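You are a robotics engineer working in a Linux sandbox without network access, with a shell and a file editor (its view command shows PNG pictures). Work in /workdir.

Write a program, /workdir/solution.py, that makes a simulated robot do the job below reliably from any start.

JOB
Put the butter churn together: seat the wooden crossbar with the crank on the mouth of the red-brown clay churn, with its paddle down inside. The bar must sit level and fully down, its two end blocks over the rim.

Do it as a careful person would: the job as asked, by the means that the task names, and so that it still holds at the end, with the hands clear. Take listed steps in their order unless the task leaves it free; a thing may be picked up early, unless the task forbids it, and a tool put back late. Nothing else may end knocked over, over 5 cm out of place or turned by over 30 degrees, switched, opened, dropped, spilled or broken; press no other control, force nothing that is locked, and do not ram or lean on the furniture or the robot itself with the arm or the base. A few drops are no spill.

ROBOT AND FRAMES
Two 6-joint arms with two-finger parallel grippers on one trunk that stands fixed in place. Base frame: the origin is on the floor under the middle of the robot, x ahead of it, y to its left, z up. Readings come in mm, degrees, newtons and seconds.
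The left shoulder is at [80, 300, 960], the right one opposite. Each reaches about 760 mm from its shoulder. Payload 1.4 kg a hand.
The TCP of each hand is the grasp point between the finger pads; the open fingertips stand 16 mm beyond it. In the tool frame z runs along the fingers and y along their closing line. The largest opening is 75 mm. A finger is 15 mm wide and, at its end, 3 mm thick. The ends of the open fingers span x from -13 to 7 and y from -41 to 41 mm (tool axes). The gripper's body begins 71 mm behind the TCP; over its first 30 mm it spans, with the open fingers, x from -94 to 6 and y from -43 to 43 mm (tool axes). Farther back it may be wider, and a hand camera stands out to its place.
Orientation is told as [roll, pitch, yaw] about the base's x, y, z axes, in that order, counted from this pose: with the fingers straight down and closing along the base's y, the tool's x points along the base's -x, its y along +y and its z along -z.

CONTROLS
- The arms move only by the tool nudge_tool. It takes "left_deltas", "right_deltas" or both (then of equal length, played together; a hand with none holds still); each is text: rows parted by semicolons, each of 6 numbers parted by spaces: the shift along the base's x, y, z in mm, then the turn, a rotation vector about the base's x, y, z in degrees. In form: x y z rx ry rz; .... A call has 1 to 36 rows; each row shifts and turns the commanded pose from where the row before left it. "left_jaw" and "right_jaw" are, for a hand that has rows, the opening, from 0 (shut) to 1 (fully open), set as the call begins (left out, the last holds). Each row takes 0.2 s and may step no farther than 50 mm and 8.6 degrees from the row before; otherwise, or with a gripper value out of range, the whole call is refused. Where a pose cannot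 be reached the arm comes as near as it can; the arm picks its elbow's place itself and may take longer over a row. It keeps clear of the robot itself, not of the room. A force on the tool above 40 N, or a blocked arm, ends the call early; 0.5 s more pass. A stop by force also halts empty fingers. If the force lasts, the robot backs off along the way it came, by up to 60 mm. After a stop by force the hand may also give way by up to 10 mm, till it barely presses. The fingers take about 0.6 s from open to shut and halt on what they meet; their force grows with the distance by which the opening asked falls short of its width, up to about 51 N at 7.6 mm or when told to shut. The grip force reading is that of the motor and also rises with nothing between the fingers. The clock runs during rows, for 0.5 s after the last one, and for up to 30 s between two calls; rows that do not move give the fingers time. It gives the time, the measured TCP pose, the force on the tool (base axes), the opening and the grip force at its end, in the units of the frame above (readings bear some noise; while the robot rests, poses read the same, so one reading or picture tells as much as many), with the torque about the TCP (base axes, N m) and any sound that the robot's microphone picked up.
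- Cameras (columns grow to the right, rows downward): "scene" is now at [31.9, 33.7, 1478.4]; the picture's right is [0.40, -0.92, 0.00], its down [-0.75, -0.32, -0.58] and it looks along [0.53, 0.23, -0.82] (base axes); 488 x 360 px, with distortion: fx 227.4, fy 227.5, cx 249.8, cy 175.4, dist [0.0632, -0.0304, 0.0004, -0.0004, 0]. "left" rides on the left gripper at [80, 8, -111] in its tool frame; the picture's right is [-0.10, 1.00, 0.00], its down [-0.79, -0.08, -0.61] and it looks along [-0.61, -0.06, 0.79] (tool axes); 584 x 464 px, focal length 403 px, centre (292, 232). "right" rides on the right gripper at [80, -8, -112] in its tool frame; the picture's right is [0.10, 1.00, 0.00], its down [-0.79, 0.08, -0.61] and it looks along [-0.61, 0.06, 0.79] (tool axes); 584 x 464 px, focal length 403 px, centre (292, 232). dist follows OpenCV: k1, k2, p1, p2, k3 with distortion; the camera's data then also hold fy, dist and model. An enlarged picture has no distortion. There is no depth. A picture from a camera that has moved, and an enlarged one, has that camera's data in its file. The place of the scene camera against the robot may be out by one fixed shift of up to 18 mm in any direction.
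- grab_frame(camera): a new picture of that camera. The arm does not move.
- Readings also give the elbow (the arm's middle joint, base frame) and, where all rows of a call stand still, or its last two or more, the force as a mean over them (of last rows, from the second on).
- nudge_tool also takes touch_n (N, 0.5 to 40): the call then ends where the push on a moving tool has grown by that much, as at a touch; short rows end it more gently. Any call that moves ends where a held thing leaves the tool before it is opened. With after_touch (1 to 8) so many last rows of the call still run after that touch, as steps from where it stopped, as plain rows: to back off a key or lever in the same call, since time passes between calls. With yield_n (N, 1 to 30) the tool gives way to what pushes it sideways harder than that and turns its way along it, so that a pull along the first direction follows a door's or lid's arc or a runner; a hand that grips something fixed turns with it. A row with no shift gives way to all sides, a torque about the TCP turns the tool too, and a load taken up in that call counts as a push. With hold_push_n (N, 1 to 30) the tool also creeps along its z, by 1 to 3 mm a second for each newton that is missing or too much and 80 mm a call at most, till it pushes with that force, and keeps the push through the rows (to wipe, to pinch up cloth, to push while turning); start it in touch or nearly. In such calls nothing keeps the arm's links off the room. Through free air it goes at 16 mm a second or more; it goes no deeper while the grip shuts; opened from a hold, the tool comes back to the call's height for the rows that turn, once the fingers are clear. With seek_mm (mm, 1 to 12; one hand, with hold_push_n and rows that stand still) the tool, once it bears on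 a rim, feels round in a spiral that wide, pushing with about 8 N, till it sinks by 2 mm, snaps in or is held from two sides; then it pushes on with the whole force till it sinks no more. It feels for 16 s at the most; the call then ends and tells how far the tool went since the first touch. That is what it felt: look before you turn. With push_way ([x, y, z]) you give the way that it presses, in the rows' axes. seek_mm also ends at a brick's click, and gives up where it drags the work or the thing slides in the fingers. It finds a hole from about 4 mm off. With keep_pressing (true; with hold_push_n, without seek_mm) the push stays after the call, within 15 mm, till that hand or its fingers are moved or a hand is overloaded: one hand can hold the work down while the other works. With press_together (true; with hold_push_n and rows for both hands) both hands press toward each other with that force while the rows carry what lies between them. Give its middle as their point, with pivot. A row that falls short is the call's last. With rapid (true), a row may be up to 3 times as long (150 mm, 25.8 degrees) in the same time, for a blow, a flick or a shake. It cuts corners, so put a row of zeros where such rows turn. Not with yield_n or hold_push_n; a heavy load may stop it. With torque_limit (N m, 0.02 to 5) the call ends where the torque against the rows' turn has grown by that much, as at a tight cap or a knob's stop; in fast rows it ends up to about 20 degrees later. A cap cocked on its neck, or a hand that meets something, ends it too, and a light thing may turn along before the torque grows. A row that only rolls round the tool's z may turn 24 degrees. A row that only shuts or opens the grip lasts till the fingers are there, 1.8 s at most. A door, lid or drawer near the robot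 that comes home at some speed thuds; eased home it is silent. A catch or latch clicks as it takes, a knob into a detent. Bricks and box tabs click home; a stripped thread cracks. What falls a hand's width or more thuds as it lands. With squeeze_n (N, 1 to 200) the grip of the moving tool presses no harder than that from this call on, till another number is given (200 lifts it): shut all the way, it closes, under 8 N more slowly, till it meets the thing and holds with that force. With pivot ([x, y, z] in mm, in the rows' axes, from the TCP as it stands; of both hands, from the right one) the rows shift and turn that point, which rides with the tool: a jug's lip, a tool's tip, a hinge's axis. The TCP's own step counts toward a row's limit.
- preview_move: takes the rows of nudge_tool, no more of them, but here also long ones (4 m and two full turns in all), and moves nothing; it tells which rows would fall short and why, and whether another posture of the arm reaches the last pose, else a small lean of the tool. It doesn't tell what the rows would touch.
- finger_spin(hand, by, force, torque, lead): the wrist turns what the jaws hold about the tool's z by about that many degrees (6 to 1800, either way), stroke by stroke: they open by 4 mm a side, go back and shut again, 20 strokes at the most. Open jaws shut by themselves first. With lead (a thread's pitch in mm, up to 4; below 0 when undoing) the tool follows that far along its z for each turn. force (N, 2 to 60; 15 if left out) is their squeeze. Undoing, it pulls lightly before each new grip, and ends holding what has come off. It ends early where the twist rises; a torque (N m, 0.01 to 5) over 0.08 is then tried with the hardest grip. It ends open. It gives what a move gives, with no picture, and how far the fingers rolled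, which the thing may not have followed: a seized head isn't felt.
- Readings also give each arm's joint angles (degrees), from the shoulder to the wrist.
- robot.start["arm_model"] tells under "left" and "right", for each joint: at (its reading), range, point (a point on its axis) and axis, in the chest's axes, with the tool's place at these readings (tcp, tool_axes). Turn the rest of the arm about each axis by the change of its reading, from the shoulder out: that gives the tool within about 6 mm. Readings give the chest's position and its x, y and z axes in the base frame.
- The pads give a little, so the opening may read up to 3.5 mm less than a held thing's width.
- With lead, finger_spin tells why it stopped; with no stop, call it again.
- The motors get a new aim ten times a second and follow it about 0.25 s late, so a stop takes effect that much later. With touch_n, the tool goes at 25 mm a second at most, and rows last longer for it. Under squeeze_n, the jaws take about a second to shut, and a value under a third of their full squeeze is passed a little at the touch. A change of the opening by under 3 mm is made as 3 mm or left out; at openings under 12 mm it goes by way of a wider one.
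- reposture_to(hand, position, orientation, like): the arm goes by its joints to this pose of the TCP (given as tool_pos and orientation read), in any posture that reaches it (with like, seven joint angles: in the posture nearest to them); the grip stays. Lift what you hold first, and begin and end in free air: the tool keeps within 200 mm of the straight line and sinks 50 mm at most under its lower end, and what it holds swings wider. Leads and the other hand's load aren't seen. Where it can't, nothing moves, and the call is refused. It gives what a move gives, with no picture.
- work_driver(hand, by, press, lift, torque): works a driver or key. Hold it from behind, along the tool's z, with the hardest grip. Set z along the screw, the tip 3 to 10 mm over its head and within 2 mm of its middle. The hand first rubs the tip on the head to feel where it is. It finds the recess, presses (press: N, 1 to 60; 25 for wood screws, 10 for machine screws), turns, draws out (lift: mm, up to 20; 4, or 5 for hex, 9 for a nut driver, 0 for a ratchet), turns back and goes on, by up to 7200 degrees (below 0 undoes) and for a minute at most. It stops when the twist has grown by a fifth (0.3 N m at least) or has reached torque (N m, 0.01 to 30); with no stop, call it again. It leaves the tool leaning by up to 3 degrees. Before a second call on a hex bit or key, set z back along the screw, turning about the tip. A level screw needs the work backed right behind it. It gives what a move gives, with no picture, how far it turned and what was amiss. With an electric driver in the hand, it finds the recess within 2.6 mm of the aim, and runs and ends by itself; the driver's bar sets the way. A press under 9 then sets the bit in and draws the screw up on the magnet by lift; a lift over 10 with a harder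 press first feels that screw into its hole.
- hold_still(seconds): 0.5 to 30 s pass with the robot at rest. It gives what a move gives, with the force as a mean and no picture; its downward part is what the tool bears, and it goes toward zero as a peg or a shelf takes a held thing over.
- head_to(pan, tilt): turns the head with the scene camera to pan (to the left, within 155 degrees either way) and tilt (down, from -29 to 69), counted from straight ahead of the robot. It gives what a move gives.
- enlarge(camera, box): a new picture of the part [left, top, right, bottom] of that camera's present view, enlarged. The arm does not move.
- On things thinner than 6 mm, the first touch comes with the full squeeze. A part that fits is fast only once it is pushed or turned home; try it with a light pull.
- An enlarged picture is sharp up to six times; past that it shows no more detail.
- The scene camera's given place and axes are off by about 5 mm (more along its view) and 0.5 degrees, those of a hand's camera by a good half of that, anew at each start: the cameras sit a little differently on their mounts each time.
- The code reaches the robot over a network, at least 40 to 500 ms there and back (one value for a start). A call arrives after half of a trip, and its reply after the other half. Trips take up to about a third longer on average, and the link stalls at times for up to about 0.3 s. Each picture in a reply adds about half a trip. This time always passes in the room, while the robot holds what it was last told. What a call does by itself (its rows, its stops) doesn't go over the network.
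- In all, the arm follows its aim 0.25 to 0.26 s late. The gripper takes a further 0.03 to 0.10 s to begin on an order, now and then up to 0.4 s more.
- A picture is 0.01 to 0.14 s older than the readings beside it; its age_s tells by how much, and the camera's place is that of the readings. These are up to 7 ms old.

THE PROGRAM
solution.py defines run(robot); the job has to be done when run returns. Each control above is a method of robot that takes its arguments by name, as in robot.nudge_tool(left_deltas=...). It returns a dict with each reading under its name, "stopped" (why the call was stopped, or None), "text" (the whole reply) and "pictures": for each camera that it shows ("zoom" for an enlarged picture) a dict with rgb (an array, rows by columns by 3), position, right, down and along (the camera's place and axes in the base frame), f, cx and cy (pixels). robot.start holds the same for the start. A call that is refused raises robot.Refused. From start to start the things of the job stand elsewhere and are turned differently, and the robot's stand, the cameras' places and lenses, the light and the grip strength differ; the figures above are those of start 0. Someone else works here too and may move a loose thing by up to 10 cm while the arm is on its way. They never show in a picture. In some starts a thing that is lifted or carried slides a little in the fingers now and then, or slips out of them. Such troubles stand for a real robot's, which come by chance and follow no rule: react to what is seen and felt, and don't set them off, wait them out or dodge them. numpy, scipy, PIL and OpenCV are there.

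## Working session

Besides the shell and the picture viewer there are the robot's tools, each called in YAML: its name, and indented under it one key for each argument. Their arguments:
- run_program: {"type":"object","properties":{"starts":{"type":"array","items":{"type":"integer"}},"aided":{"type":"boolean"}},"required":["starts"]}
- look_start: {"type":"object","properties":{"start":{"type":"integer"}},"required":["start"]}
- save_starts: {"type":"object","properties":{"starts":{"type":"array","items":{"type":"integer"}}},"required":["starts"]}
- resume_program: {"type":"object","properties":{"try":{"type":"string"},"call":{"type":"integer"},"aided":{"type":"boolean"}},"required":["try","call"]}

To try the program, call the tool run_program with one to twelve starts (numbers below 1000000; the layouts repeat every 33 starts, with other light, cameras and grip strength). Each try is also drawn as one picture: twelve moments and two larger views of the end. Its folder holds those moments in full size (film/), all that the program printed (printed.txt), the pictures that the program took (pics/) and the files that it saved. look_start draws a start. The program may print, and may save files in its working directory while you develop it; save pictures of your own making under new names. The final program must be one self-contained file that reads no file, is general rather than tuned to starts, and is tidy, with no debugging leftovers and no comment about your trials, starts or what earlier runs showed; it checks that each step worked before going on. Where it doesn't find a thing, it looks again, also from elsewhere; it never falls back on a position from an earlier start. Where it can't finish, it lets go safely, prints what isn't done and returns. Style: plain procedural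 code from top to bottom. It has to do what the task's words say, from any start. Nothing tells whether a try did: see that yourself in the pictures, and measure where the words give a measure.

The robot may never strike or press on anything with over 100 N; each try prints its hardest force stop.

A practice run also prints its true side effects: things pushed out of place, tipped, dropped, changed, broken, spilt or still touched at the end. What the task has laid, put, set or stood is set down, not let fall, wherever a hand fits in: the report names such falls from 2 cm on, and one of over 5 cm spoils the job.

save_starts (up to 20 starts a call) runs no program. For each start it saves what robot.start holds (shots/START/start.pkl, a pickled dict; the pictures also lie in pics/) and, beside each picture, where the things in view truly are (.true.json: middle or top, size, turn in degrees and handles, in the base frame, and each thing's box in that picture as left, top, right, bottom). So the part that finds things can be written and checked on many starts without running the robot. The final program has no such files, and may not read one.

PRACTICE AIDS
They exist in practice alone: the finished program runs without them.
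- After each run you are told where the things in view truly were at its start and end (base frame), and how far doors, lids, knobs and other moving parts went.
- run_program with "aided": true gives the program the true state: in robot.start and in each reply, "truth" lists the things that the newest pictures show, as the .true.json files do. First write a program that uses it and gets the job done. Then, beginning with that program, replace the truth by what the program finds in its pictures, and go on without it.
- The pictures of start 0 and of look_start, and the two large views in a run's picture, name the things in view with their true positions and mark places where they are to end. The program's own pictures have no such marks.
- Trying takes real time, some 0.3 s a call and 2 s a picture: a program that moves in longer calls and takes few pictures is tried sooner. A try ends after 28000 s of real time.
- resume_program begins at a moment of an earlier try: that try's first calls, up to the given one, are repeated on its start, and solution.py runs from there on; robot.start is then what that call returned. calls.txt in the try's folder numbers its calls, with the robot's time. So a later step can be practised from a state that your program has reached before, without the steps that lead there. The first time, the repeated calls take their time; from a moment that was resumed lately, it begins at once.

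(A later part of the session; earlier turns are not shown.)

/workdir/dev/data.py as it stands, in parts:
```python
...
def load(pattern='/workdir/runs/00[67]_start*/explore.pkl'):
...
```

```bash
cd /workdir && cat dev/proto_aided.py && cat dev/base.py && cat dev/data.py && cat dev/kin.py
```

```text
import numpy as np, pickle, cv2
from scipy.spatial.transform import Rotation as Rot
R0=np.diag([-1.,1.,-1.])
def rot(rpy): return Rot.from_euler('xyz',rpy,degrees=True).as_matrix()@R0
def pose(r,h): return np.array(r[h+'_tool_pos'],float), rot(r[h+'_orientation'])
def rows_between(p0,Ra,p1,Rb,step=25,turn=5,pad=2):
    w=Rot.from_matrix(Rb@Ra.T).as_rotvec(degrees=True); d=np.asarray(p1,float)-p0
    n=int(max(1,np.ceil(np.linalg.norm(d)/step),np.ceil(np.linalg.norm(w)/turn)))
    rows=[np.r_[d,w]/n]*n+[np.zeros(6)]*pad
    return '; '.join(' '.join('%.3f'%x for x in r) for r in rows)
def proj(p,X):
    d=np.array(X,float)-p['position']; z=d@p['along']
    return p['cx']+p['f']*(d@p['right'])/z, p['cy']+p['f']*(d@p['down'])/z
def brief(r,h):
    return ' '.join(f"{k}={r[h+'_'+k]}" for k in ('tool_pos','orientation','wrist_force','wrist_torque','gripper_width','finger_force','joint angles'))+f" t={r['time_s']} stop={r['stopped']}"
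def run(robot):
    out=[]; S={}
    truth={}
    def note(r):
        for t in r.get('truth',[]) or []:
            truth[t['name']]=t
        return r
    def tr():
        return ' | '.join(f"{k[6:]} {truth[k].get('centre')} {truth[k].get('yaw',truth[k].get('now'))} {truth[k].get('tilt',truth[k].get('handles'))}" for k in ('churn crossbar','churn crank','butter churn') if k in truth)
    r=robot.head_to(pan=0,tilt=45); S['r']=r
    r=note(robot.grab_frame(camera='scene')); sc=r['pictures']['scene']; out.append(('full',r,S['r']))
    def zoom(X,hw,tag):
        u,v=proj(sc,X); hw=hw*sc['f']/np.linalg.norm(np.array(X)-sc['position'])
        r=note(robot.enlarge(camera='scene',box=[int(u-hw*1.35),int(v-hw),int(u+hw*1.35),int(v+hw)])); out.append((tag,r,S['r']))
        print('  ',tag,tr())
    def shot(h,tag):
        r=note(robot.grab_frame(camera=h)); out.append((tag,r,S['r'])); print('  ',tag,tr())
    def go(h,p,R,step=25,pad=2,**kw):
        r=robot.nudge_tool(**{h+'_deltas':rows_between(*pose(S['r'],h),p,R,step=step,pad=pad)},**kw); S['r']=r
        print(np.round(p),'->',brief(r,h), r.get(h+'_mean force'))
        if r['stopped'] or 'sound' in r['text']: print(r['text'])
        return r
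    zoom(truth['churn crossbar']['centre'],135,'bar'); zoom(truth['butter churn']['centre'],135,'churn')
    hd=np.array(truth['churn crank']['handles'][0]); c=np.array(truth['butter churn']['centre'])
    L=np.array([60,300]);Rr=np.array([60,-300])
    ml=710-(np.linalg.norm(c[:2]-L)-57); mr=min(772-np.linalg.norm(hd[:2]-Rr),710-(np.linalg.norm(c[:2]-Rr)-46))
    h='left' if ml>mr else 'right'; B=L if h=='left' else Rr
    pit=-80 if h=='left' else -85
    def azim(p): return np.degrees(np.arctan2(p[1]-B[1],p[0]-B[0]))
    go(h,[400,B[1],1000],rot([0,-45,0]))
    psi=azim(hd); R=rot([0,pit,psi]); 
    g=hd+[0,0,-8]+R[:,2]*4
    d=np.array([np.cos(np.radians(psi)),np.sin(np.radians(psi)),0])
    go(h,np.r_[B,1000]+d*400,rot([0,-60,psi])); shot(h,'far')
    go(h,g-d*130,rot([0,-50,psi])); shot(h,'pre50')
    go(h,g-d*100,rot([0,-65,psi])); shot(h,'pre65')
    go(h,g-d*70,R); shot(h,'pre'); zoom(truth['churn crossbar']['centre'],135,'bar')
    hd=np.array(truth['churn crank']['handles'][0]);g=hd+[0,0,-8]+R[:,2]*4
    go(h,g-d*35,R); shot(h,'pre35')
    go(h,g,R,step=10); shot(h,'at')
    r=robot.nudge_tool(**{h+'_deltas':'0 0 0 0 0 0;'*5+'0 0 0 0 0 0',h+'_jaw':0}); S['r']=r; print(brief(r,h))
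    shot(h,'shut'); zoom(truth['churn crossbar']['centre'],135,'shut')
    go(h,g+[0,0,25],R,step=8); shot(h,'lift'); zoom(truth['churn crossbar']['centre'],135,'lift')
    up=g+[0,0,180]; rad=np.linalg.norm(up[:2]-B)
    if rad>660: up-=d*(rad-660)
    go(h,up,R,step=20); shot(h,'up'); zoom(truth['churn crossbar']['centre'],135,'up')
    zoom(truth['butter churn']['centre'],135,'churn')
    c=np.array(truth['butter churn']['centre'])
    p,Rm=pose(S['r'],h); off=np.array(truth['churn crossbar']['centre'])-p
    psi2=azim(c); Rz=Rot.from_euler('z',psi2-psi,degrees=True).as_matrix(); R2=Rz@R
    go(h,np.r_[c[:2],933+175]-Rz@off,R2,step=20); shot(h,'over'); zoom([c[0],c[1],1010],190,'over')
    for z in (933+100,933+45,933+42,933+25,933+15):
        p,Rm=pose(S['r'],h); e=np.r_[c[:2],z]-truth['churn crossbar']['centre']
        go(h,p+e,R2,step=10); shot(h,f'z{z}'); zoom([c[0],c[1],940],135,f'z{z}')
    r=robot.nudge_tool(**{h+'_deltas':'0 0 0 0 0 0;'*5+'0 0 0 0 0 0',h+'_jaw':1}); S['r']=r; print(brief(r,h))
    shot(h,'open')
    p,Rm=pose(S['r'],h)
    go(h,p-R2[:,2]*100,R2,step=15); shot(h,'back'); zoom([c[0],c[1],940],135,'end')
    pickle.dump(out,open('explore.pkl','wb'))
import numpy as np, pickle, cv2
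from scipy.spatial.transform import Rotation as Rot
R0=np.diag([-1.,1.,-1.])
def rot(rpy): return Rot.from_euler('xyz',rpy,degrees=True).as_matrix()@R0
def pose(r,h): return np.array(r[h+'_tool_pos'],float), rot(r[h+'_orientation'])
def rows_between(p0,Ra,p1,Rb,step=25,turn=5,pad=2):
    w=Rot.from_matrix(Rb@Ra.T).as_rotvec(degrees=True); d=np.asarray(p1,float)-p0
    n=int(max(1,np.ceil(np.linalg.norm(d)/step),np.ceil(np.linalg.norm(w)/turn)))
    rows=[np.r_[d,w]/n]*n+[np.zeros(6)]*pad
    return '; '.join(' '.join('%.3f'%x for x in r) for r in rows)
def proj(p,X):
    d=np.array(X,float)-p['position']; z=d@p['along']
    return p['cx']+p['f']*(d@p['right'])/z, p['cy']+p['f']*(d@p['down'])/z
def brief(r,h):
    return ' '.join(f"{k}={r[h+'_'+k]}" for k in ('tool_pos','orientation','wrist_force','wrist_torque','gripper_width','finger_force','joint angles'))+f" t={r['time_s']} stop={r['stopped']}"
import pickle,glob,numpy as np
def load(pattern='/workdir/runs/00[67]_start*/explore.pkl'):
    out=[]
    for f in sorted(glob.glob(pattern),key=lambda f:int(f.split('start')[1].split('/')[0])):
        s=int(f.split('start')[1].split('/')[0]); T={}
        for tag,r,st in pickle.load(open(f,'rb')):
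            for t in r['truth']: T[t['name']]=t
            k,p=list(r['pictures'].items())[0]
            out.append(dict(start=s,tag=tag,cam=k,pic=p,truth=dict(T),state=st))
    return out
import numpy as np, pickle
from scipy.spatial.transform import Rotation as Rot
from scipy.optimize import least_squares
R0=np.diag([-1.,1.,-1.])
def rot(rpy): return Rot.from_euler('xyz',rpy,degrees=True).as_matrix()@R0
st=pickle.load(open('/workdir/shots/0/start.pkl','rb'))
AM=st['arm_model']; CH=np.array([0,0,960.])
J=[0,1,3,4,5,6]
def fk(h,q):
    m=AM[h]; R=np.eye(3); t=np.zeros(3); pts=[]
    for k,j in enumerate(J):
        a=np.array(m['axis'][j]); p=np.array(m['point'][j])
        pts.append(R@p+t+CH)
        Rj=Rot.from_rotvec(a/np.linalg.norm(a)*np.radians(q[k]-m['at'][j])).as_matrix()
        t=t+R@(p-Rj@p); R=R@Rj
    return R@np.array(m['tcp'])+t+CH, R@np.array(m['tool_axes']).T, pts
def ik(h,p,R,q0=None):
    m=AM[h]; lo=np.array([m['range'][j][0] for j in J]); hi=np.array([m['range'][j][1] for j in J])
    if q0 is None: q0=np.array([m['at'][j] for j in J])
    def res(q):
        a,B,_=fk(h,q); return np.r_[a-p,5*Rot.from_matrix(B@R.T).as_rotvec(degrees=True)]
    s=least_squares(res,q0,bounds=(lo,hi))
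    return s.x,np.linalg.norm(s.fun),min((s.x-lo).min(),(hi-s.x).min())
if __name__=='__main__':
    print(fk('left',[22.8, 20.1,76.5, 65.0, 97.2, 21.2])[0])
    for h,p in (('left',[630,150,943]),('left',[680,100,943]),('left',[715,100,943]),('left',[655,-36,1110]),('left',[600,-240,1110]),('left',[650,-230,970]),('left',[712,-30,1110]),('right',[680,200,943]),('right',[680,200,1110]),('right',[630,150,943]),('right',[630,150,1110]),('right',[650,-230,1110]),('right',[712,-30,1110])):
        print(h,p)
        for pit in (0,-15,-30,-45,-60,-75,-90):
            q,e,mg=ik(h,np.array(p),rot([0,pit,0])); print('   ',pit,q.round(0),round(e,1),round(mg,1))
```

```bash
cd /workdir && cat dev/t4.py dev/t5.py dev/t6.py && cat dev/sheet.py && cat runs/007_start5/printed.txt | cut -c1-330 && cat start0/pics/000_scene.json
```

```text
import sys,time; sys.path.insert(0,'/workdir/dev')
from vis0 import *; from data import load
import pickle
def shape_fit(items,make,Dm,names,mat,free,its=8):
    for it in range(its):
        M=make(Dm); Ms=[make({**Dm,k:Dm[k]+.2}) for k in names]; onc=np.array([m[2] for m in M])
        Hs=np.eye(len(names))*.5; gs=np.zeros(len(names)); frs=[]
        reach=5 if it<3 else 3
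        for item in items:
            pic=item[0]; item[1],_,fr,_=refine(pic,M,mat,item[1],free,(reach,3,2)); R,t,cr=item[1]; frs.append(fr)
            P,uv,n,k=outline(pic,M,item[1],3); d,q=edges(pic,mat,uv,n,reach); A=cam_axes(pic); z=(P-pic['position'])@A[2]
            N=np.c_[n*pic['f'],-(n*(uv-[pic['cx'],pic['cy']])).sum(1)]@A/z[:,None]
            Jr=np.cross(P-t,N)*np.pi/180; J=np.c_[Jr,N,(Jr@R[:,2])*onc[k]]; Js=np.zeros((len(P),len(names)))
            for kk in set(k):
                s=k==kk; Nl=N[s]@(R@turn([0,0,cr]) if onc[kk] else R); sup=lambda m:(Nl@m[kk][0].T).max(1)+m[kk][1]*np.linalg.norm(Nl,axis=1)
                for j,m in enumerate(Ms): Js[s,j]=(sup(m)-sup(M))/.2
            w=q/(1+(d/(reach*.5))**2)**2
            Hp=J.T@(J*w[:,None])+np.diag(1/np.maximum(free,1e-4)**2); Hx=J.T@(Js*w[:,None]); Hi=np.linalg.inv(Hp)
            Hs+=Js.T@(Js*w[:,None])-Hx.T@Hi@Hx; gs+=Js.T@(w*d)-Hx.T@Hi@(J.T@(w*d))
        x=np.linalg.solve(Hs,gs)
        for k,v in zip(names,x): Dm[k]+=float(np.clip(v*1.3,-2,2))
    print(np.mean(frs),{k:round(v,1) for k,v in Dm.items()})
fits=pickle.load(open('dev/fits.pkl','rb'))
for name,sel in (('hand',lambda d:d['cam']!='zoom' and d['tag'] in('far','pre50','pre65','pre','pre35')),('zoom',lambda d:d['cam']=='zoom' and d['tag']=='bar')):
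    items=[[prepare(d['pic']),p] for d,p,n,fr in fits if sel(d) and fr>.5]; print(name,len(items))
    Dm=dict(DB); shape_fit(items,bar_model,Dm,[k for k in DB if k not in('L','t','zb')],'wood',np.array([8,8,8,30,30,30,3.]),10)
D=load(); C=churn_model(DC); items=[]; seen=set()
for d in D:
    if d['tag']=='churn' and d['start'] not in seen:
        seen.add(d['start']); pic=prepare(d['pic']); t=np.r_[d['truth']['butter churn']['centre'][:2],953]
        p=search(pic,C,'clay',[(np.eye(3),t,0)],50)[0]; p,n,fr,sd=refine(pic,C,'clay',p,np.array([.5,.5,0,30,30,30,0])); items.append([pic,p])
Dm=dict(DC); shape_fit(items,churn_model,Dm,['r0','r1','r2','z2','z3','r4'],'clay',np.array([.5,.5,0,30,30,30,0]),10)
from PIL import Image
Image.fromarray(np.hstack([draw(pic,[(churn_model(Dm),p,(0,255,0))],2)[:,130:-130] for pic,p in items[:2]])).save('pics/a.png')
import sys,time; sys.path.insert(0,'/workdir/dev')
from vis0 import *; from data import load
D=load(); B=bar_model(DB); C=churn_model(DC); TOP=B[:-3]; rng=np.random.default_rng(0)
E={}
for s in range(14):
    ds=[d for d in D if d['start']==s and d['cam']=='zoom']
    d=[d for d in ds if d['tag']=='churn'][0]; pic=prepare(d['pic']); ct=np.r_[d['truth']['butter churn']['centre'][:2],953]
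    p=search(pic,C,'clay',[(np.eye(3),ct,0)],50)[0]; c,n,fr,sd=refine(pic,C,'pot',p,np.array([.5,.5,0,30,30,30,0])); off=c[1]-ct
    line=f'{s:2d} off {off.round(1)} fr {fr:.2f} |'
    for d in ds:
        if d['tag'] not in('bar','over','z1033','z978','z958','z948','end'): continue
        if d['tag']=='bar' and d is not ds[0]: continue
        pic=prepare(d['pic']); b=d['truth']['churn crossbar']; t=np.array(b['centre'])+[0,0,7]; R=turn([0,0,b['yaw']])
        M=B if d['tag'] in('bar','over','z1033') else TOP
        hyp=[(turn(rng.normal(0,2,3))@R,t+off+rng.normal(0,4,3),0) for _ in range(20)]
        cs=[refine(pic,M,'wood',p,np.array([5,5,5,15,15,15,3.])) for p in search(pic,M,'wood',hyp,15)]
        p,n,fr,sd=max(cs,key=lambda c:c[1]); e=p[1]-7*p[0][:,2]-off-b['centre']; tilt=np.degrees(np.arccos(p[0][2,2]))
        c2=refine(pic,C,'pot',c,np.array([0,0,0,30,30,30,0]))
        E.setdefault(d['tag'],[]).append(np.r_[e,tilt-b['tilt'],n,fr,sd[3],c2[0][1]-c[1],c2[2]])
    print(line)
np.set_printoptions(precision=1,suppress=True,linewidth=150)
for k,v in E.items():
    v=np.array(v); v[:,5]*=100; v[:,10]*=100; print(k,'\n mean',v.mean(0),'\n sd  ',v.std(0),'\n max ',np.abs(v).max(0),'min n,fr',v[:,4:6].min(0),v[:,10].min())
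import sys,time; sys.path.insert(0,'/workdir/dev')
from p1_vision import *; from data import load
D=load(); np.set_printoptions(precision=1,suppress=True,linewidth=170)
def tool(st,h): return Pose(tool_axes(*st[h+'_orientation']),np.array(st[h+'_tool_pos']))
for s in range(14):
    prev=None; line=f'{s:2d}'
    for d in D:
        if d['start']!=s or d['cam'] not in HANDS or d['tag'] not in('pre50','pre65','pre','pre35','at'): continue
        pic=with_colours(d['pic']); b=d['truth']['churn crossbar']; true=Pose(turn([0,0,b['yaw']]),np.array(b['centre'])+[0,0,7.]); t0=time.time()
        if prev is None: m=match(pic,CROSSBAR,scattered(true._replace(place=true.place+[10,-10,8]),60,3,10),80,(8,8,30,3))
        else: m=match(pic,CROSSBAR,scattered(prev,30,1.5,4),18,(3,3,10,1))
        prev=m.pose; line+=f" | {d['tag']} {handle_point(m.pose)-handle_point(true)} {turn_between(true.axes,m.pose.axes)[:2]} {m.length:.0f} {m.share:.2f}" if d['tag']!='pre65' else ''
    print(line,round(time.time()-t0,2))
import pickle,sys,numpy as np,cv2
from PIL import Image
o=pickle.load(open(sys.argv[1],'rb')); cam=sys.argv[2]; ims=[]
for tag,r,_ in o:
    k,p=list(r['pictures'].items())[0]
    if (cam=='zoom')!=(k=='zoom') or k=='scene': continue
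    im=np.ascontiguousarray(p['rgb'] if k=='zoom' else p['rgb'][::-1,::-1])
    im=cv2.resize(im,(488,im.shape[0]*488//im.shape[1]))
    cv2.putText(im,tag,(5,20),0,.7,(0,255,255),2); ims.append(im)
while len(ims)%4: ims.append(ims[0]*0)
Image.fromarray(np.vstack([np.hstack(ims[i:i+4]) for i in range(0,len(ims),4)])).save(sys.argv[3])
   bar crossbar [680.0, 100.0, 933.0] -180.0 0 | crank [659.0, 100.0, 905.0] 0.0 [[620.0, 100.0, 989.0]] |  churn [679.0, -133.0, 876.0] -36.0 0
   churn crossbar [680.0, 100.0, 933.0] -180.0 0 | crank [659.0, 100.0, 905.0] 0.0 [[620.0, 100.0, 989.0]] |  churn [679.0, -133.0, 876.0] -36.0 0
[ 400 -300 1000] -> tool_pos=[400.3, -299.8, 998.3] orientation=[-0.2, -44.4, 0.2] wrist_force=[2.2, 0.9, 1.7] wrist_torque=[0.0, 0.08, 0.01] gripper_width=75.0 finger_force=0.1 joint angles=[0.2, -15.0, 0.0, 122.0, 28.7, 90.2, 0.0] t=5.5 stop=None [3.41, -0.01, 2.2]
[ 385.  -68. 1000.] -> tool_pos=[383.3, -70.7, 1000.3] orientation=[0.3, -60.1, 34.7] wrist_force=[-1.6, -1.9, -0.2] wrist_torque=[0.01, 0.05, -0.06] gripper_width=75.0 finger_force=0.1 joint angles=[35.4, -12.0, 0.0, 129.5, 2.4, 90.3, 0.4] t=8.7 stop=None [-2.08, -1.94, -0.56]
   far crossbar [680.0, 100.0, 933.0] -180.0 0 | crank [659.0, 100.0, 905.0] 0.0 [[620.0, 100.0, 989.0]] |  churn [679.0, -133.0, 876.0] -36.0 0
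[517.  27. 981.] -> tool_pos=[521.6, 26.1, 986.9] orientation=[0.5, -51.1, 35.2] wrist_force=[-3.9, -4.3, -2.4] wrist_torque=[0.07, -0.05, -0.01] gripper_width=75.0 finger_force=0.1 joint angles=[35.1, 30.5, 0.0, 76.7, 21.7, 89.4, -0.1] t=11.7 stop=None [-6.53, -4.85, -2.32]
   pre50 crossbar [680.0, 100.0, 933.0] -180.0 0 | crank [659.0, 100.0, 905.0] 0.0 [[620.0, 100.0, 989.0]] |  churn [679.0, -133.0, 876.0] -36.0 0
[542.  44. 981.] -> tool_pos=[541.4, 44.6, 969.0] orientation=[-0.6, -63.4, 36.2] wrist_force=[3.4, 2.4, -0.1] wrist_torque=[-0.03, 0.02, 0.04] gripper_width=75.0 finger_force=0.1 joint angles=[35.6, 30.7, 0.0, 89.4, -3.5, 90.1, -0.2] t=13.8 stop=None [4.64, 2.27, 0.62]
   pre65 crossbar [680.0, 100.0, 933.0] -180.0 0 | crank [659.0, 100.0, 905.0] 0.0 [[620.0, 100.0, 989.0]] |  churn [679.0, -133.0, 876.0] -36.0 0
[566.  62. 981.] -> tool_pos=[565.6, 63.5, 996.0] orientation=[-5.5, -86.4, 41.1] wrist_force=[0.3, 0.3, 1.2] wrist_torque=[-0.08, 0.04, 0.02] gripper_width=75.0 finger_force=0.0 joint angles=[35.8, 33.7, 0.0, 99.8, -39.9, 90.2, -0.3] t=16.4 stop=None [0.38, -0.08, 2.01]
   pre crossbar [680.0, 100.0, 933.0] -180.0 0 | crank [659.0, 100.0, 905.0] 0.0 [[620.0, 100.0, 989.0]] |  churn [679.0, -133.0, 876.0] -36.0 0
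   bar crossbar [680.0, 100.0, 933.0] -180.0 0 | crank [659.0, 100.0, 905.0] 0.0 [[620.0, 100.0, 989.0]] |  churn [679.0, -133.0, 876.0] -36.0 0
[595.  82. 981.] -> tool_pos=[593.7, 83.0, 988.4] orientation=[4.2, -86.7, 31.6] wrist_force=[-4.8, -2.6, 0.8] wrist_torque=[0.06, -0.08, 0.0] gripper_width=75.0 finger_force=0.0 joint angles=[35.6, 41.2, 0.0, 89.1, -36.9, 89.8, 0.2] t=18.8 stop=None [-6.95, -4.78, 1.29]
   pre35 crossbar [681.0, 100.0, 933.0] 180.0 0 | crank [659.0, 100.0, 905.0] 0.3 [[621.0, 100.0, 989.0]] |  churn [679.0, -133.0, 876.0] -36.0 0
[623. 102. 981.] -> tool_pos=[623.4, 104.5, 985.2] orientation=[8.0, -85.9, 28.1] wrist_force=[-5.3, -4.1, 1.3] wrist_torque=[0.09, -0.06, 0.04] gripper_width=75.0 finger_force=0.1 joint angles=[35.5, 49.2, 0.0, 74.5, -29.6, 89.3, 0.5] t=21.2 stop=None [-7.62, -5.41, 1.34]
   at crossbar [681.0, 100.0, 933.0] 171.0 0 | crank [660.0, 100.0, 905.0] 9.0 [[621.0, 100.0, 989.0]] |  churn [679.0, -133.0, 876.0] -36.0 0
tool_pos=[625.4, 103.2, 988.3] orientation=[4.5, -86.2, 31.2] wrist_force=[-5.2, -3.9, 0.3] wrist_torque=[0.13, -0.06, -0.03] gripper_width=21.4 finger_force=60.3 joint angles=[35.4, 49.2, 0.0, 74.0, -29.4, 89.7, 0.3] t=24.1 stop=None
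   shut crossbar [686.0, 126.0, 934.0] -148.0 1 | crank [669.0, 114.0, 905.0] 1.8 [[636.0, 94.0, 990.0]] |  churn [679.0, -133.0, 876.0] -36.0 0
   shut crossbar [686.0, 126.0, 934.0] -148.0 1 | crank [669.0, 114.0, 905.0] 1.9 [[636.0, 94.0, 990.0]] |  churn [679.0, -133.0, 876.0] -36.0 0
[ 623.  102. 1006.] -> tool_pos=[625.1, 104.5, 991.2] orientation=[3.5, -85.0, 32.1] wrist_force=[2.9, 2.6, -1.4] wrist_torque=[0.3, -0.24, 0.02] gripper_width=21.4 finger_force=59.7 joint angles=[35.6, 49.0, 0.0, 72.5, -26.5, 89.9, 0.3] t=26.6 stop=None [2.46, 1.5, -2.25]
   lift crossbar [686.0, 126.0, 934.0] -148.0 2 | crank [668.0, 113.0, 906.0] 1.8 [[636.0, 94.0, 991.0]] |  churn [679.0, -133.0, 876.0] -36.0 0
   lift crossbar [686.0, 126.0, 934.0] -148.0 2 | crank [668.0, 113.0, 906.0] 1.8 [[636.0, 94.0, 991.0]] |  churn [679.0, -133.0, 876.0] -36.0 0
[ 597.   84. 1161.] -> tool_pos=[594.1, 79.8, 1105.4] orientation=[-0.1, -75.3, 35.5] wrist_force=[-0.2, -1.8, -5.0] wrist_torque=[0.08, 0.03, 0.04] gripper_width=21.4 finger_force=60.5 joint angles=[35.4, 38.9, 0.0, 55.0, 10.9, 90.0, 0.0] t=30.5 stop=None [-2.48, -2.3, -5.83]
   up crossbar [647.0, 98.0, 1039.0] -148.0 11 | crank [626.0, 83.0, 1015.0] 1.8 [[606.0, 73.0, 1105.0]] |  churn [679.0, -133.0, 876.0] -36.0 0
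   up crossbar [647.0, 98.0, 1039.0] -148.0 11 | crank [626.0, 83.0, 1015.0] 1.8 [[606.0, 73.0, 1105.0]] |  churn [679.0, -133.0, 876.0] -36.0 0
   churn crossbar [647.0, 98.0, 1039.0] -148.0 11 | crank [626.0, 83.0, 1015.0] 1.8 [[606.0, 73.0, 1105.0]] |  churn [679.0, -133.0, 876.0] -36.0 0
[ 623. -132. 1174.] -> tool_pos=[625.3, -127.7, 1176.3] orientation=[-8.2, -84.0, 23.3] wrist_force=[5.0, 2.0, -0.3] wrist_torque=[-0.03, 0.1, 0.01] gripper_width=21.4 finger_force=59.7 joint angles=[17.8, 19.2, 0.0, 76.5, 0.3, 92.7, -0.6] t=35.4 stop=None [6.03, 2.3, -0.83]
   over crossbar [690.0, -117.0, 1119.0] -168.0 3 | crank [668.0, -123.0, 1091.0] 1.8 [[633.0, -128.0, 1177.0]] |  churn [679.0, -133.0, 876.0] -36.0 0
   over crossbar [690.0, -117.0, 1119.0] -168.0 3 | crank [668.0, -123.0, 1091.0] 1.8 [[633.0, -128.0, 1177.0]] |  churn [679.0, -133.0, 876.0] -36.0 0
[ 614. -144. 1090.] -> tool_pos=[611.4, -145.9, 1091.8] orientation=[-2.9, -84.9, 17.6] wrist_force=[5.0, 2.1, -2.5] wrist_torque=[-0.1, 0.2, -0.02] gripper_width=21.4 finger_force=59.8 joint angles=[16.0, 15.7, 0.0, 101.2, -21.9, 91.2, -0.1] t=39.1 stop=None [5.31, 2.56, -1.05]
   z1033 crossbar [676.0, -135.0, 1036.0] -169.0 2 | crank [655.0, -141.0, 1008.0] 1.8 [[618.0, -147.0, 1093.0]] |  churn [679.0, -133.0, 876.0] -36.0 0
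   z1033 crossbar [676.0, -135.0, 1036.0] -169.0 2 | crank [655.0, -141.0, 1008.0] 1.8 [[618.0, -147.0, 1093.0]] |  churn [679.0, -133.0, 876.0] -36.0 0
[ 614. -144. 1034.] -> tool_pos=[610.7, -145.6, 1049.2] orientation=[8.8, -86.6, 6.4] wrist_force=[0.8, 0.7, 0.9] wrist_torque=[-0.08, 0.19, -0.04] gripper_width=21.4 finger_force=60.3 joint angles=[15.8, 18.6, 0.0, 109.2, -34.5, 90.5, 0.6] t=42.3 stop=None [0.69, 0.9, 0.9]
   z978 crossbar [677.0, -135.0, 996.0] -168.0 1 | crank [656.0, -140.0, 968.0] 1.8 [[618.0, -148.0, 1052.0]] |  churn [679.0, -133.0, 876.0] -36.0 0
   z978 crossbar [677.0, -135.0, 996.0] -168.0 1 | crank [656.0, -140.0, 967.0] 1.8 [[618.0, -148.0, 1052.0]] |  churn [679.0, -133.0, 876.0] -36.0 0
[ 613. -144. 1028.] -> tool_pos=[612.5, -144.2, 1030.4] orientation=[3.8, -85.4, 11.5] wrist_force=[-1.0, 1.0, 0.0] wrist_torque=[-0.03, 0.18, 0.04] gripper_width=21.4 finger_force=59.4 joint angles=[15.9, 20.6, 0.0, 109.9, -36.0, 90.6, 0.3] t=44.9 stop=None [-0.6, -0.09, 0.33]
   z975 crossbar [678.0, -135.0, 977.0] -168.0 1 | crank [657.0, -140.0, 948.0] 1.8 [[620.0, -148.0, 1033.0]] |  churn [679.0, -133.0, 876.0] -36.0 0
   z975 crossbar [678.0, -135.0, 977.0] -168.0 1 | crank [657.0, -140.0, 948.0] 1.8 [[620.0, -148.0, 1033.0]] |  churn [679.0, -133.0, 876.0] -36.0 0
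[ 614. -142. 1011.] -> tool_pos=[613.8, -143.5, 1010.2] orientation=[0.8, -84.8, 14.1] wrist_force=[-1.7, -0.7, -1.6] wrist_torque=[0.01, 0.1, -0.01] gripper_width=21.4 finger_force=59.9 joint angles=[16.1, 22.8, 0.0, 111.3, -39.0, 91.1, 0.2] t=47.2 stop=None [-1.01, -0.73, -1.32]
   z958 crossbar [679.0, -136.0, 956.0] -169.0 2 | crank [658.0, -142.0, 928.0] 1.8 [[622.0, -148.0, 1013.0]] |  churn [679.0, -133.0, 876.0] -36.0 0
   z958 crossbar [679.0, -136.0, 956.0] -169.0 2 | crank [658.0, -142.0, 928.0] 1.8 [[622.0, -148.0, 1013.0]] |  churn [679.0, -133.0, 876.0] -36.0 0
[ 614. -140. 1002.] -> tool_pos=[614.0, -141.2, 1003.3] orientation=[-1.6, -85.1, 16.6] wrist_force=[0.3, -0.3, -0.2] wrist_torque=[0.03, 0.23, 0.04] gripper_width=21.4 finger_force=59.6 joint angles=[16.4, 23.9, 0.0, 111.9, -40.8, 91.5, 0.0] t=49.4 stop=None [1.63, -0.54, 0.46]
   z948 crossbar [680.0, -135.0, 949.0] -169.0 2 | crank [659.0, -140.0, 921.0] 1.8 [[622.0, -147.0, 1006.0]] |  churn [679.0, -133.0, 876.0] -36.0 0
   z948 crossbar [680.0, -135.0, 949.0] -169.0 2 | crank [659.0, -140.0, 921.0] 1.8 [[622.0, -147.0, 1006.0]] |  churn [679.0, -133.0, 876.0] -36.0 0
tool_pos=[617.6, -139.7, 1020.0] orientation=[-8.5, -89.1, 23.4] wrist_force=[0.1, 0.3, -0.4] wrist_torque=[-0.02, 0.07, 0.02] gripper_width=74.3 finger_force=0.1 joint angles=[16.5, 23.9, 0.0, 111.9, -44.8, 91.6, -0.1] t=52.4 stop=None
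   open crossbar [680.0, -135.0, 947.0] -169.0 0 | crank [659.0, -140.0, 918.0] 1.9 [[621.0, -148.0, 1003.0]] |  churn [679.0, -133.0, 876.0] -36.0 0
[ 521. -166. 1029.] -> tool_pos=[526.7, -165.2, 1038.4] orientation=[-0.9, -86.6, 16.1] wrist_force=[3.9, 0.8, 1.0] wrist_torque=[-0.02, -0.04, -0.05] gripper_width=74.3 finger_force=0.0 joint angles=[16.6, 2.3, 0.0, 131.8, -40.8, 91.5, 0.0] t=55.4 stop=None [4.24, 1.4, -0.4]
   back crossbar [680.0, -135.0, 947.0] -169.0 0 | crank [659.0, -140.0, 918.0] 1.9 [[621.0, -148.0, 1003.0]] |  churn [679.0, -133.0, 876.0] -36.0 0
   end crossbar [680.0, -135.0, 947.0] -169.0 0 | crank [659.0, -140.0, 918.0] 1.9 [[621.0, -148.0, 1003.0]] |  churn [679.0, -133.0, 876.0] -36.0 0
{"position": [31.9, 33.7, 1478.4], "right": [0.3979, -0.9174, 0.0], "down": [-0.7486, -0.3246, -0.5782], "along": [0.5304, 0.23, -0.8159], "f": 227.4, "cx": 249.8, "cy": 175.4, "fy": 227.5, "dist": [0.0632, -0.0304, 0.0004, -0.0004, 0], "model": "radial", "age_s": 0.051}
```

View /workdir/start0/pics/000_scene.png

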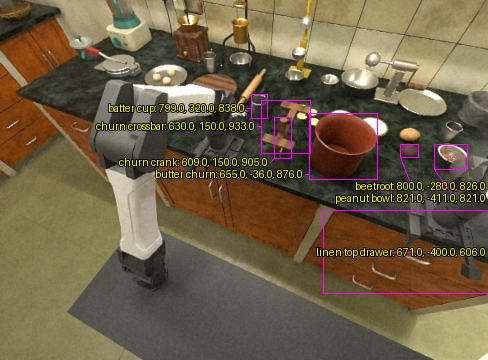

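View /workdir/runs/007_start5/film.png

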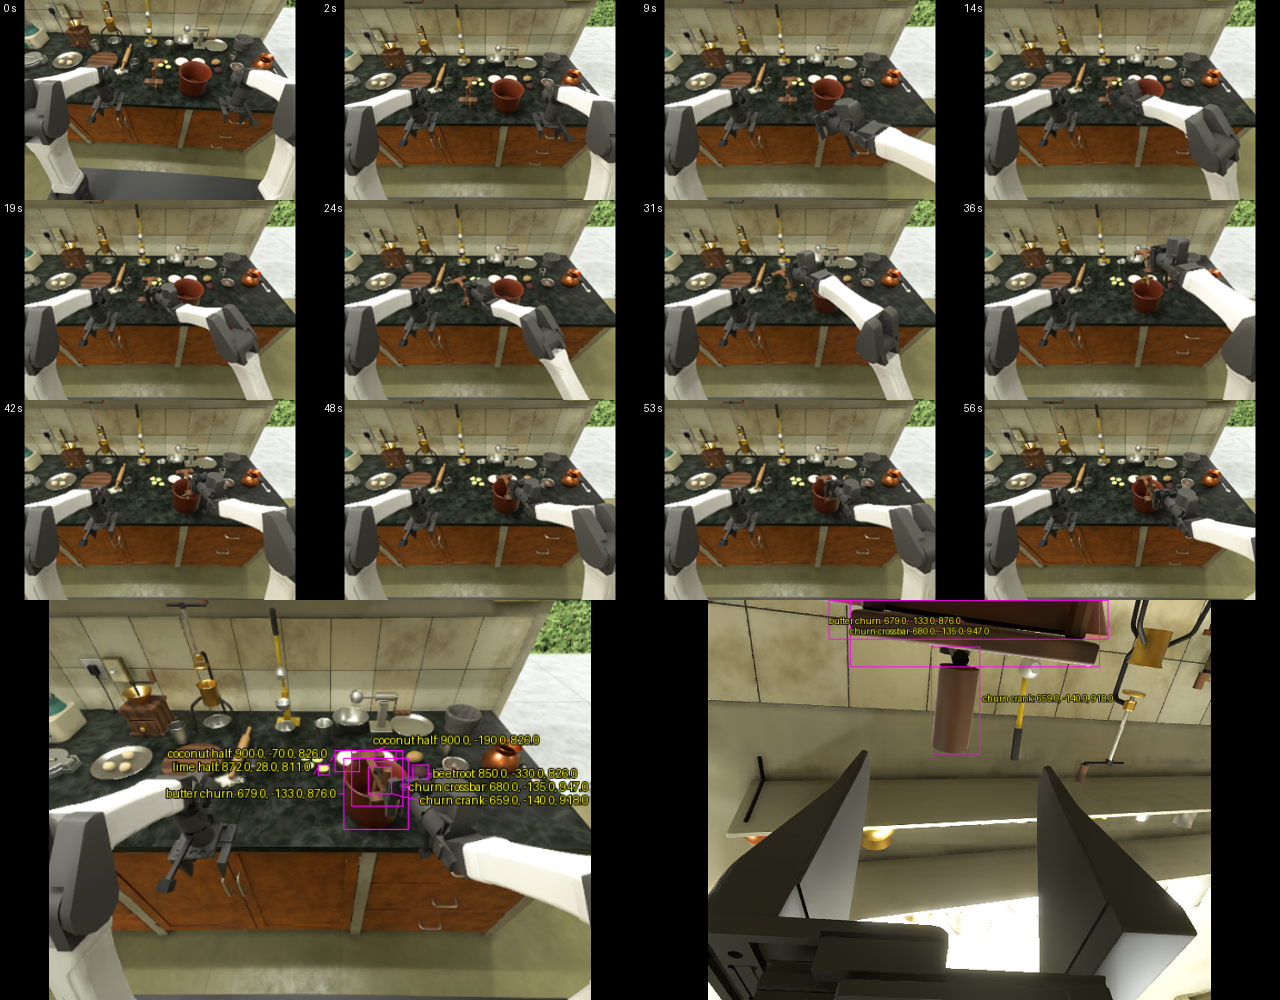

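```bash
cd /workdir && python dev/sheet.py runs/007_start5/explore.pkl zoom pics/a.png && python dev/sheet.py runs/007_start5/explore.pkl hand pics/b.png && python - <<'E'
import pickle,numpy as np
for s in range(33):
    st=pickle.load(open(f'shots/{s}/start.pkl','rb'))
    import json,glob
    T={}
    for f in glob.glob(f'shots/{s}/pics/*.true.json'):
        j=json.load(open(f))
        for t in (j if isinstance(j,list) else j.get('things',j)): T[t['name']]=t
    sc=st['pictures']['scene']
    print(s,T['churn crossbar']['centre'][:2],T['butter churn']['centre'][:2],T.get('batter cup',{}).get('centre'),st['head pan, tilt'],np.round(sc['position']),round(sc['f']),sc['rgb'].shape, st['left_tool_pos'])
print(st.keys()); print(sc.keys())
E
```

```text
0 [630.0, 150.0] [655.0, -36.0] [799.0, 320.0, 838.0] [23.4, 54.7] [  32.   34. 1478.] 227 (360, 488, 3) [396.3, 302.5, 885.2]
1 [630.0, 150.0] [574.0, -156.0] [799.0, 320.0, 838.0] [9.9, 45.4] [  49.   16. 1493.] 234 (360, 488, 3) [397.8, 299.8, 885.1]
2 [630.0, 100.0] [620.0, -83.0] [799.0, 270.0, 838.0] [-0.5, 56.0] [ 3.700e+01 -1.000e+00  1.476e+03] 241 (360, 488, 3) [397.6, 300.5, 885.0]
3 [680.0, 150.0] [635.0, -87.0] None [-11.4, 41.3] [  52.  -20. 1500.] 200 (360, 488, 3) [393.2, 302.7, 890.1]
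4 [630.0, 200.0] [562.0, -56.0] [799.0, 370.0, 838.0] [0.4, 58.6] [3.400e+01 1.000e+00 1.473e+03] 213 (360, 488, 3) [396.9, 302.6, 885.7]
5 [680.0, 100.0] [679.0, -133.0] None [3.1, 51.4] [  43.    5. 1484.] 251 (360, 488, 3) [394.1, 299.7, 891.0]
6 [630.0, 100.0] [578.0, -119.0] [799.0, 270.0, 838.0] [19.1, 49.7] [  40.   30. 1486.] 198 (360, 488, 3) [397.1, 299.6, 885.0]
7 [680.0, 150.0] [644.0, -199.0] None [-7.0, 49.2] [  45.  -11. 1487.] 229 (360, 488, 3) [399.1, 299.7, 884.6]
8 [630.0, 150.0] [640.0, -52.0] [799.0, 320.0, 838.0] [4.1, 46.7] [  48.    7. 1491.] 228 (360, 488, 3) [396.6, 299.5, 885.7]
9 [630.0, 150.0] [645.0, -65.0] [799.0, 320.0, 838.0] [12.6, 38.4] [  54.   22. 1505.] 202 (360, 488, 3) [397.3, 299.0, 885.4]
10 [680.0, 150.0] [685.0, -36.0] None [19.7, 56.3] [  32.   28. 1476.] 220 (360, 488, 3) [398.1, 300.4, 885.6]
11 [630.0, 150.0] [601.0, -221.0] [799.0, 320.0, 838.0] [-4.2, 39.2] [  56.   -8. 1504.] 250 (360, 488, 3) [399.4, 303.1, 885.6]
12 [630.0, 100.0] [611.0, -244.0] [799.0, 270.0, 838.0] [-4.0, 43.9] [  51.   -7. 1496.] 212 (360, 488, 3) [397.3, 303.1, 884.7]
13 [630.0, 150.0] [557.0, -137.0] [799.0, 320.0, 838.0] [11.9, 55.0] [  37.   17. 1478.] 237 (360, 488, 3) [398.4, 300.7, 886.0]
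14 [630.0, 100.0] [570.0, -73.0] [799.0, 270.0, 838.0] [9.0, 40.2] [  54.   16. 1502.] 200 (360, 488, 3) [398.0, 302.5, 891.7]
15 [630.0, 100.0] [640.0, -96.0] [799.0, 270.0, 838.0] [-9.4, 37.1] [  57.  -17. 1508.] 219 (360, 488, 3) [397.5, 297.0, 885.3]
16 [680.0, 200.0] [631.0, -81.0] None [-4.7, 38.7] [  56.   -8. 1505.] 255 (360, 488, 3) [397.4, 298.3, 885.3]
17 [630.0, 150.0] [620.0, -91.0] [799.0, 320.0, 838.0] [-6.1, 37.2] [  57.  -11. 1507.] 202 (360, 488, 3) [396.8, 298.0, 885.3]
18 [630.0, 100.0] [583.0, -109.0] [799.0, 270.0, 838.0] [-12.3, 53.7] [  38.  -18. 1480.] 220 (360, 488, 3) [393.3, 300.7, 889.3]
19 [630.0, 150.0] [633.0, -65.0] [799.0, 320.0, 838.0] [-6.1, 58.9] [  32.   -8. 1472.] 213 (360, 488, 3) [397.1, 303.3, 885.2]
20 [630.0, 100.0] [657.0, -138.0] [799.0, 270.0, 838.0] [-8.2, 55.9] [  36.  -12. 1477.] 251 (360, 488, 3) [396.8, 303.4, 885.9]
21 [630.0, 150.0] [575.0, -219.0] [799.0, 320.0, 838.0] [6.3, 43.6] [  52.   11. 1496.] 238 (360, 488, 3) [398.1, 302.8, 885.5]
22 [630.0, 150.0] [588.0, -167.0] [799.0, 320.0, 838.0] [-6.0, 54.4] [  39.   -9. 1479.] 245 (360, 488, 3) [398.4, 297.3, 885.4]
23 [630.0, 100.0] [643.0, -154.0] [799.0, 270.0, 838.0] [4.8, 38.2] [  57.    9. 1506.] 206 (360, 488, 3) [398.2, 302.9, 885.3]
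24 [630.0, 100.0] [647.0, -231.0] [799.0, 270.0, 838.0] [-11.4, 44.4] [  49.  -19. 1495.] 245 (360, 488, 3) [395.1, 299.8, 889.9]
25 [680.0, 150.0] [635.0, -186.0] None [0.9, 54.0] [4.000e+01 1.000e+00 1.479e+03] 220 (360, 488, 3) [393.9, 298.6, 891.0]
26 [630.0, 100.0] [593.0, -236.0] [799.0, 270.0, 838.0] [-11.8, 60.7] [  29.  -16. 1470.] 240 (360, 488, 3) [398.5, 296.9, 885.5]
27 [680.0, 150.0] [623.0, -139.0] None [-12.5, 54.1] [  38.  -18. 1479.] 220 (360, 488, 3) [393.4, 302.4, 887.6]
28 [680.0, 150.0] [650.0, -102.0] None [-2.3, 52.8] [  41.   -4. 1481.] 212 (360, 488, 3) [394.2, 299.9, 887.7]
29 [680.0, 150.0] [631.0, -211.0] None [-2.8, 48.6] [  46.   -4. 1488.] 253 (360, 488, 3) [399.6, 297.0, 885.8]
30 [630.0, 150.0] [596.0, -211.0] [799.0, 320.0, 838.0] [-8.7, 59.2] [  32.  -12. 1472.] 219 (360, 488, 3) [398.0, 297.3, 885.4]
31 [680.0, 100.0] [627.0, -174.0] None [-20.6, 39.8] [  49.  -36. 1503.] 201 (360, 488, 3) [397.3, 302.8, 885.6]
32 [680.0, 150.0] [712.0, -30.0] None [0.5, 34.9] [6.000e+01 1.000e+00 1.512e+03] 250 (360, 488, 3) [398.2, 301.0, 884.7]
dict_keys(['stopped', 'text', 'time_s', 'left_tool_pos', 'left_orientation', 'left_wrist_force', 'left_wrist_torque', 'left_gripper_width', 'left_finger_force', 'left_joint angles', 'left_elbow', 'right_tool_pos', 'right_orientation', 'right_wrist_force', 'right_wrist_torque', 'right_gripper_width', 'right_finger_force', 'right_joint angles', 'right_elbow', 'chest position', 'chest axes', 'head pan, tilt', 'pictures', 'arm_model'])
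dict_keys(['position', 'right', 'down', 'along', 'f', 'cx', 'cy', 'fy', 'dist', 'model', 'age_s', 'rgb'])
```

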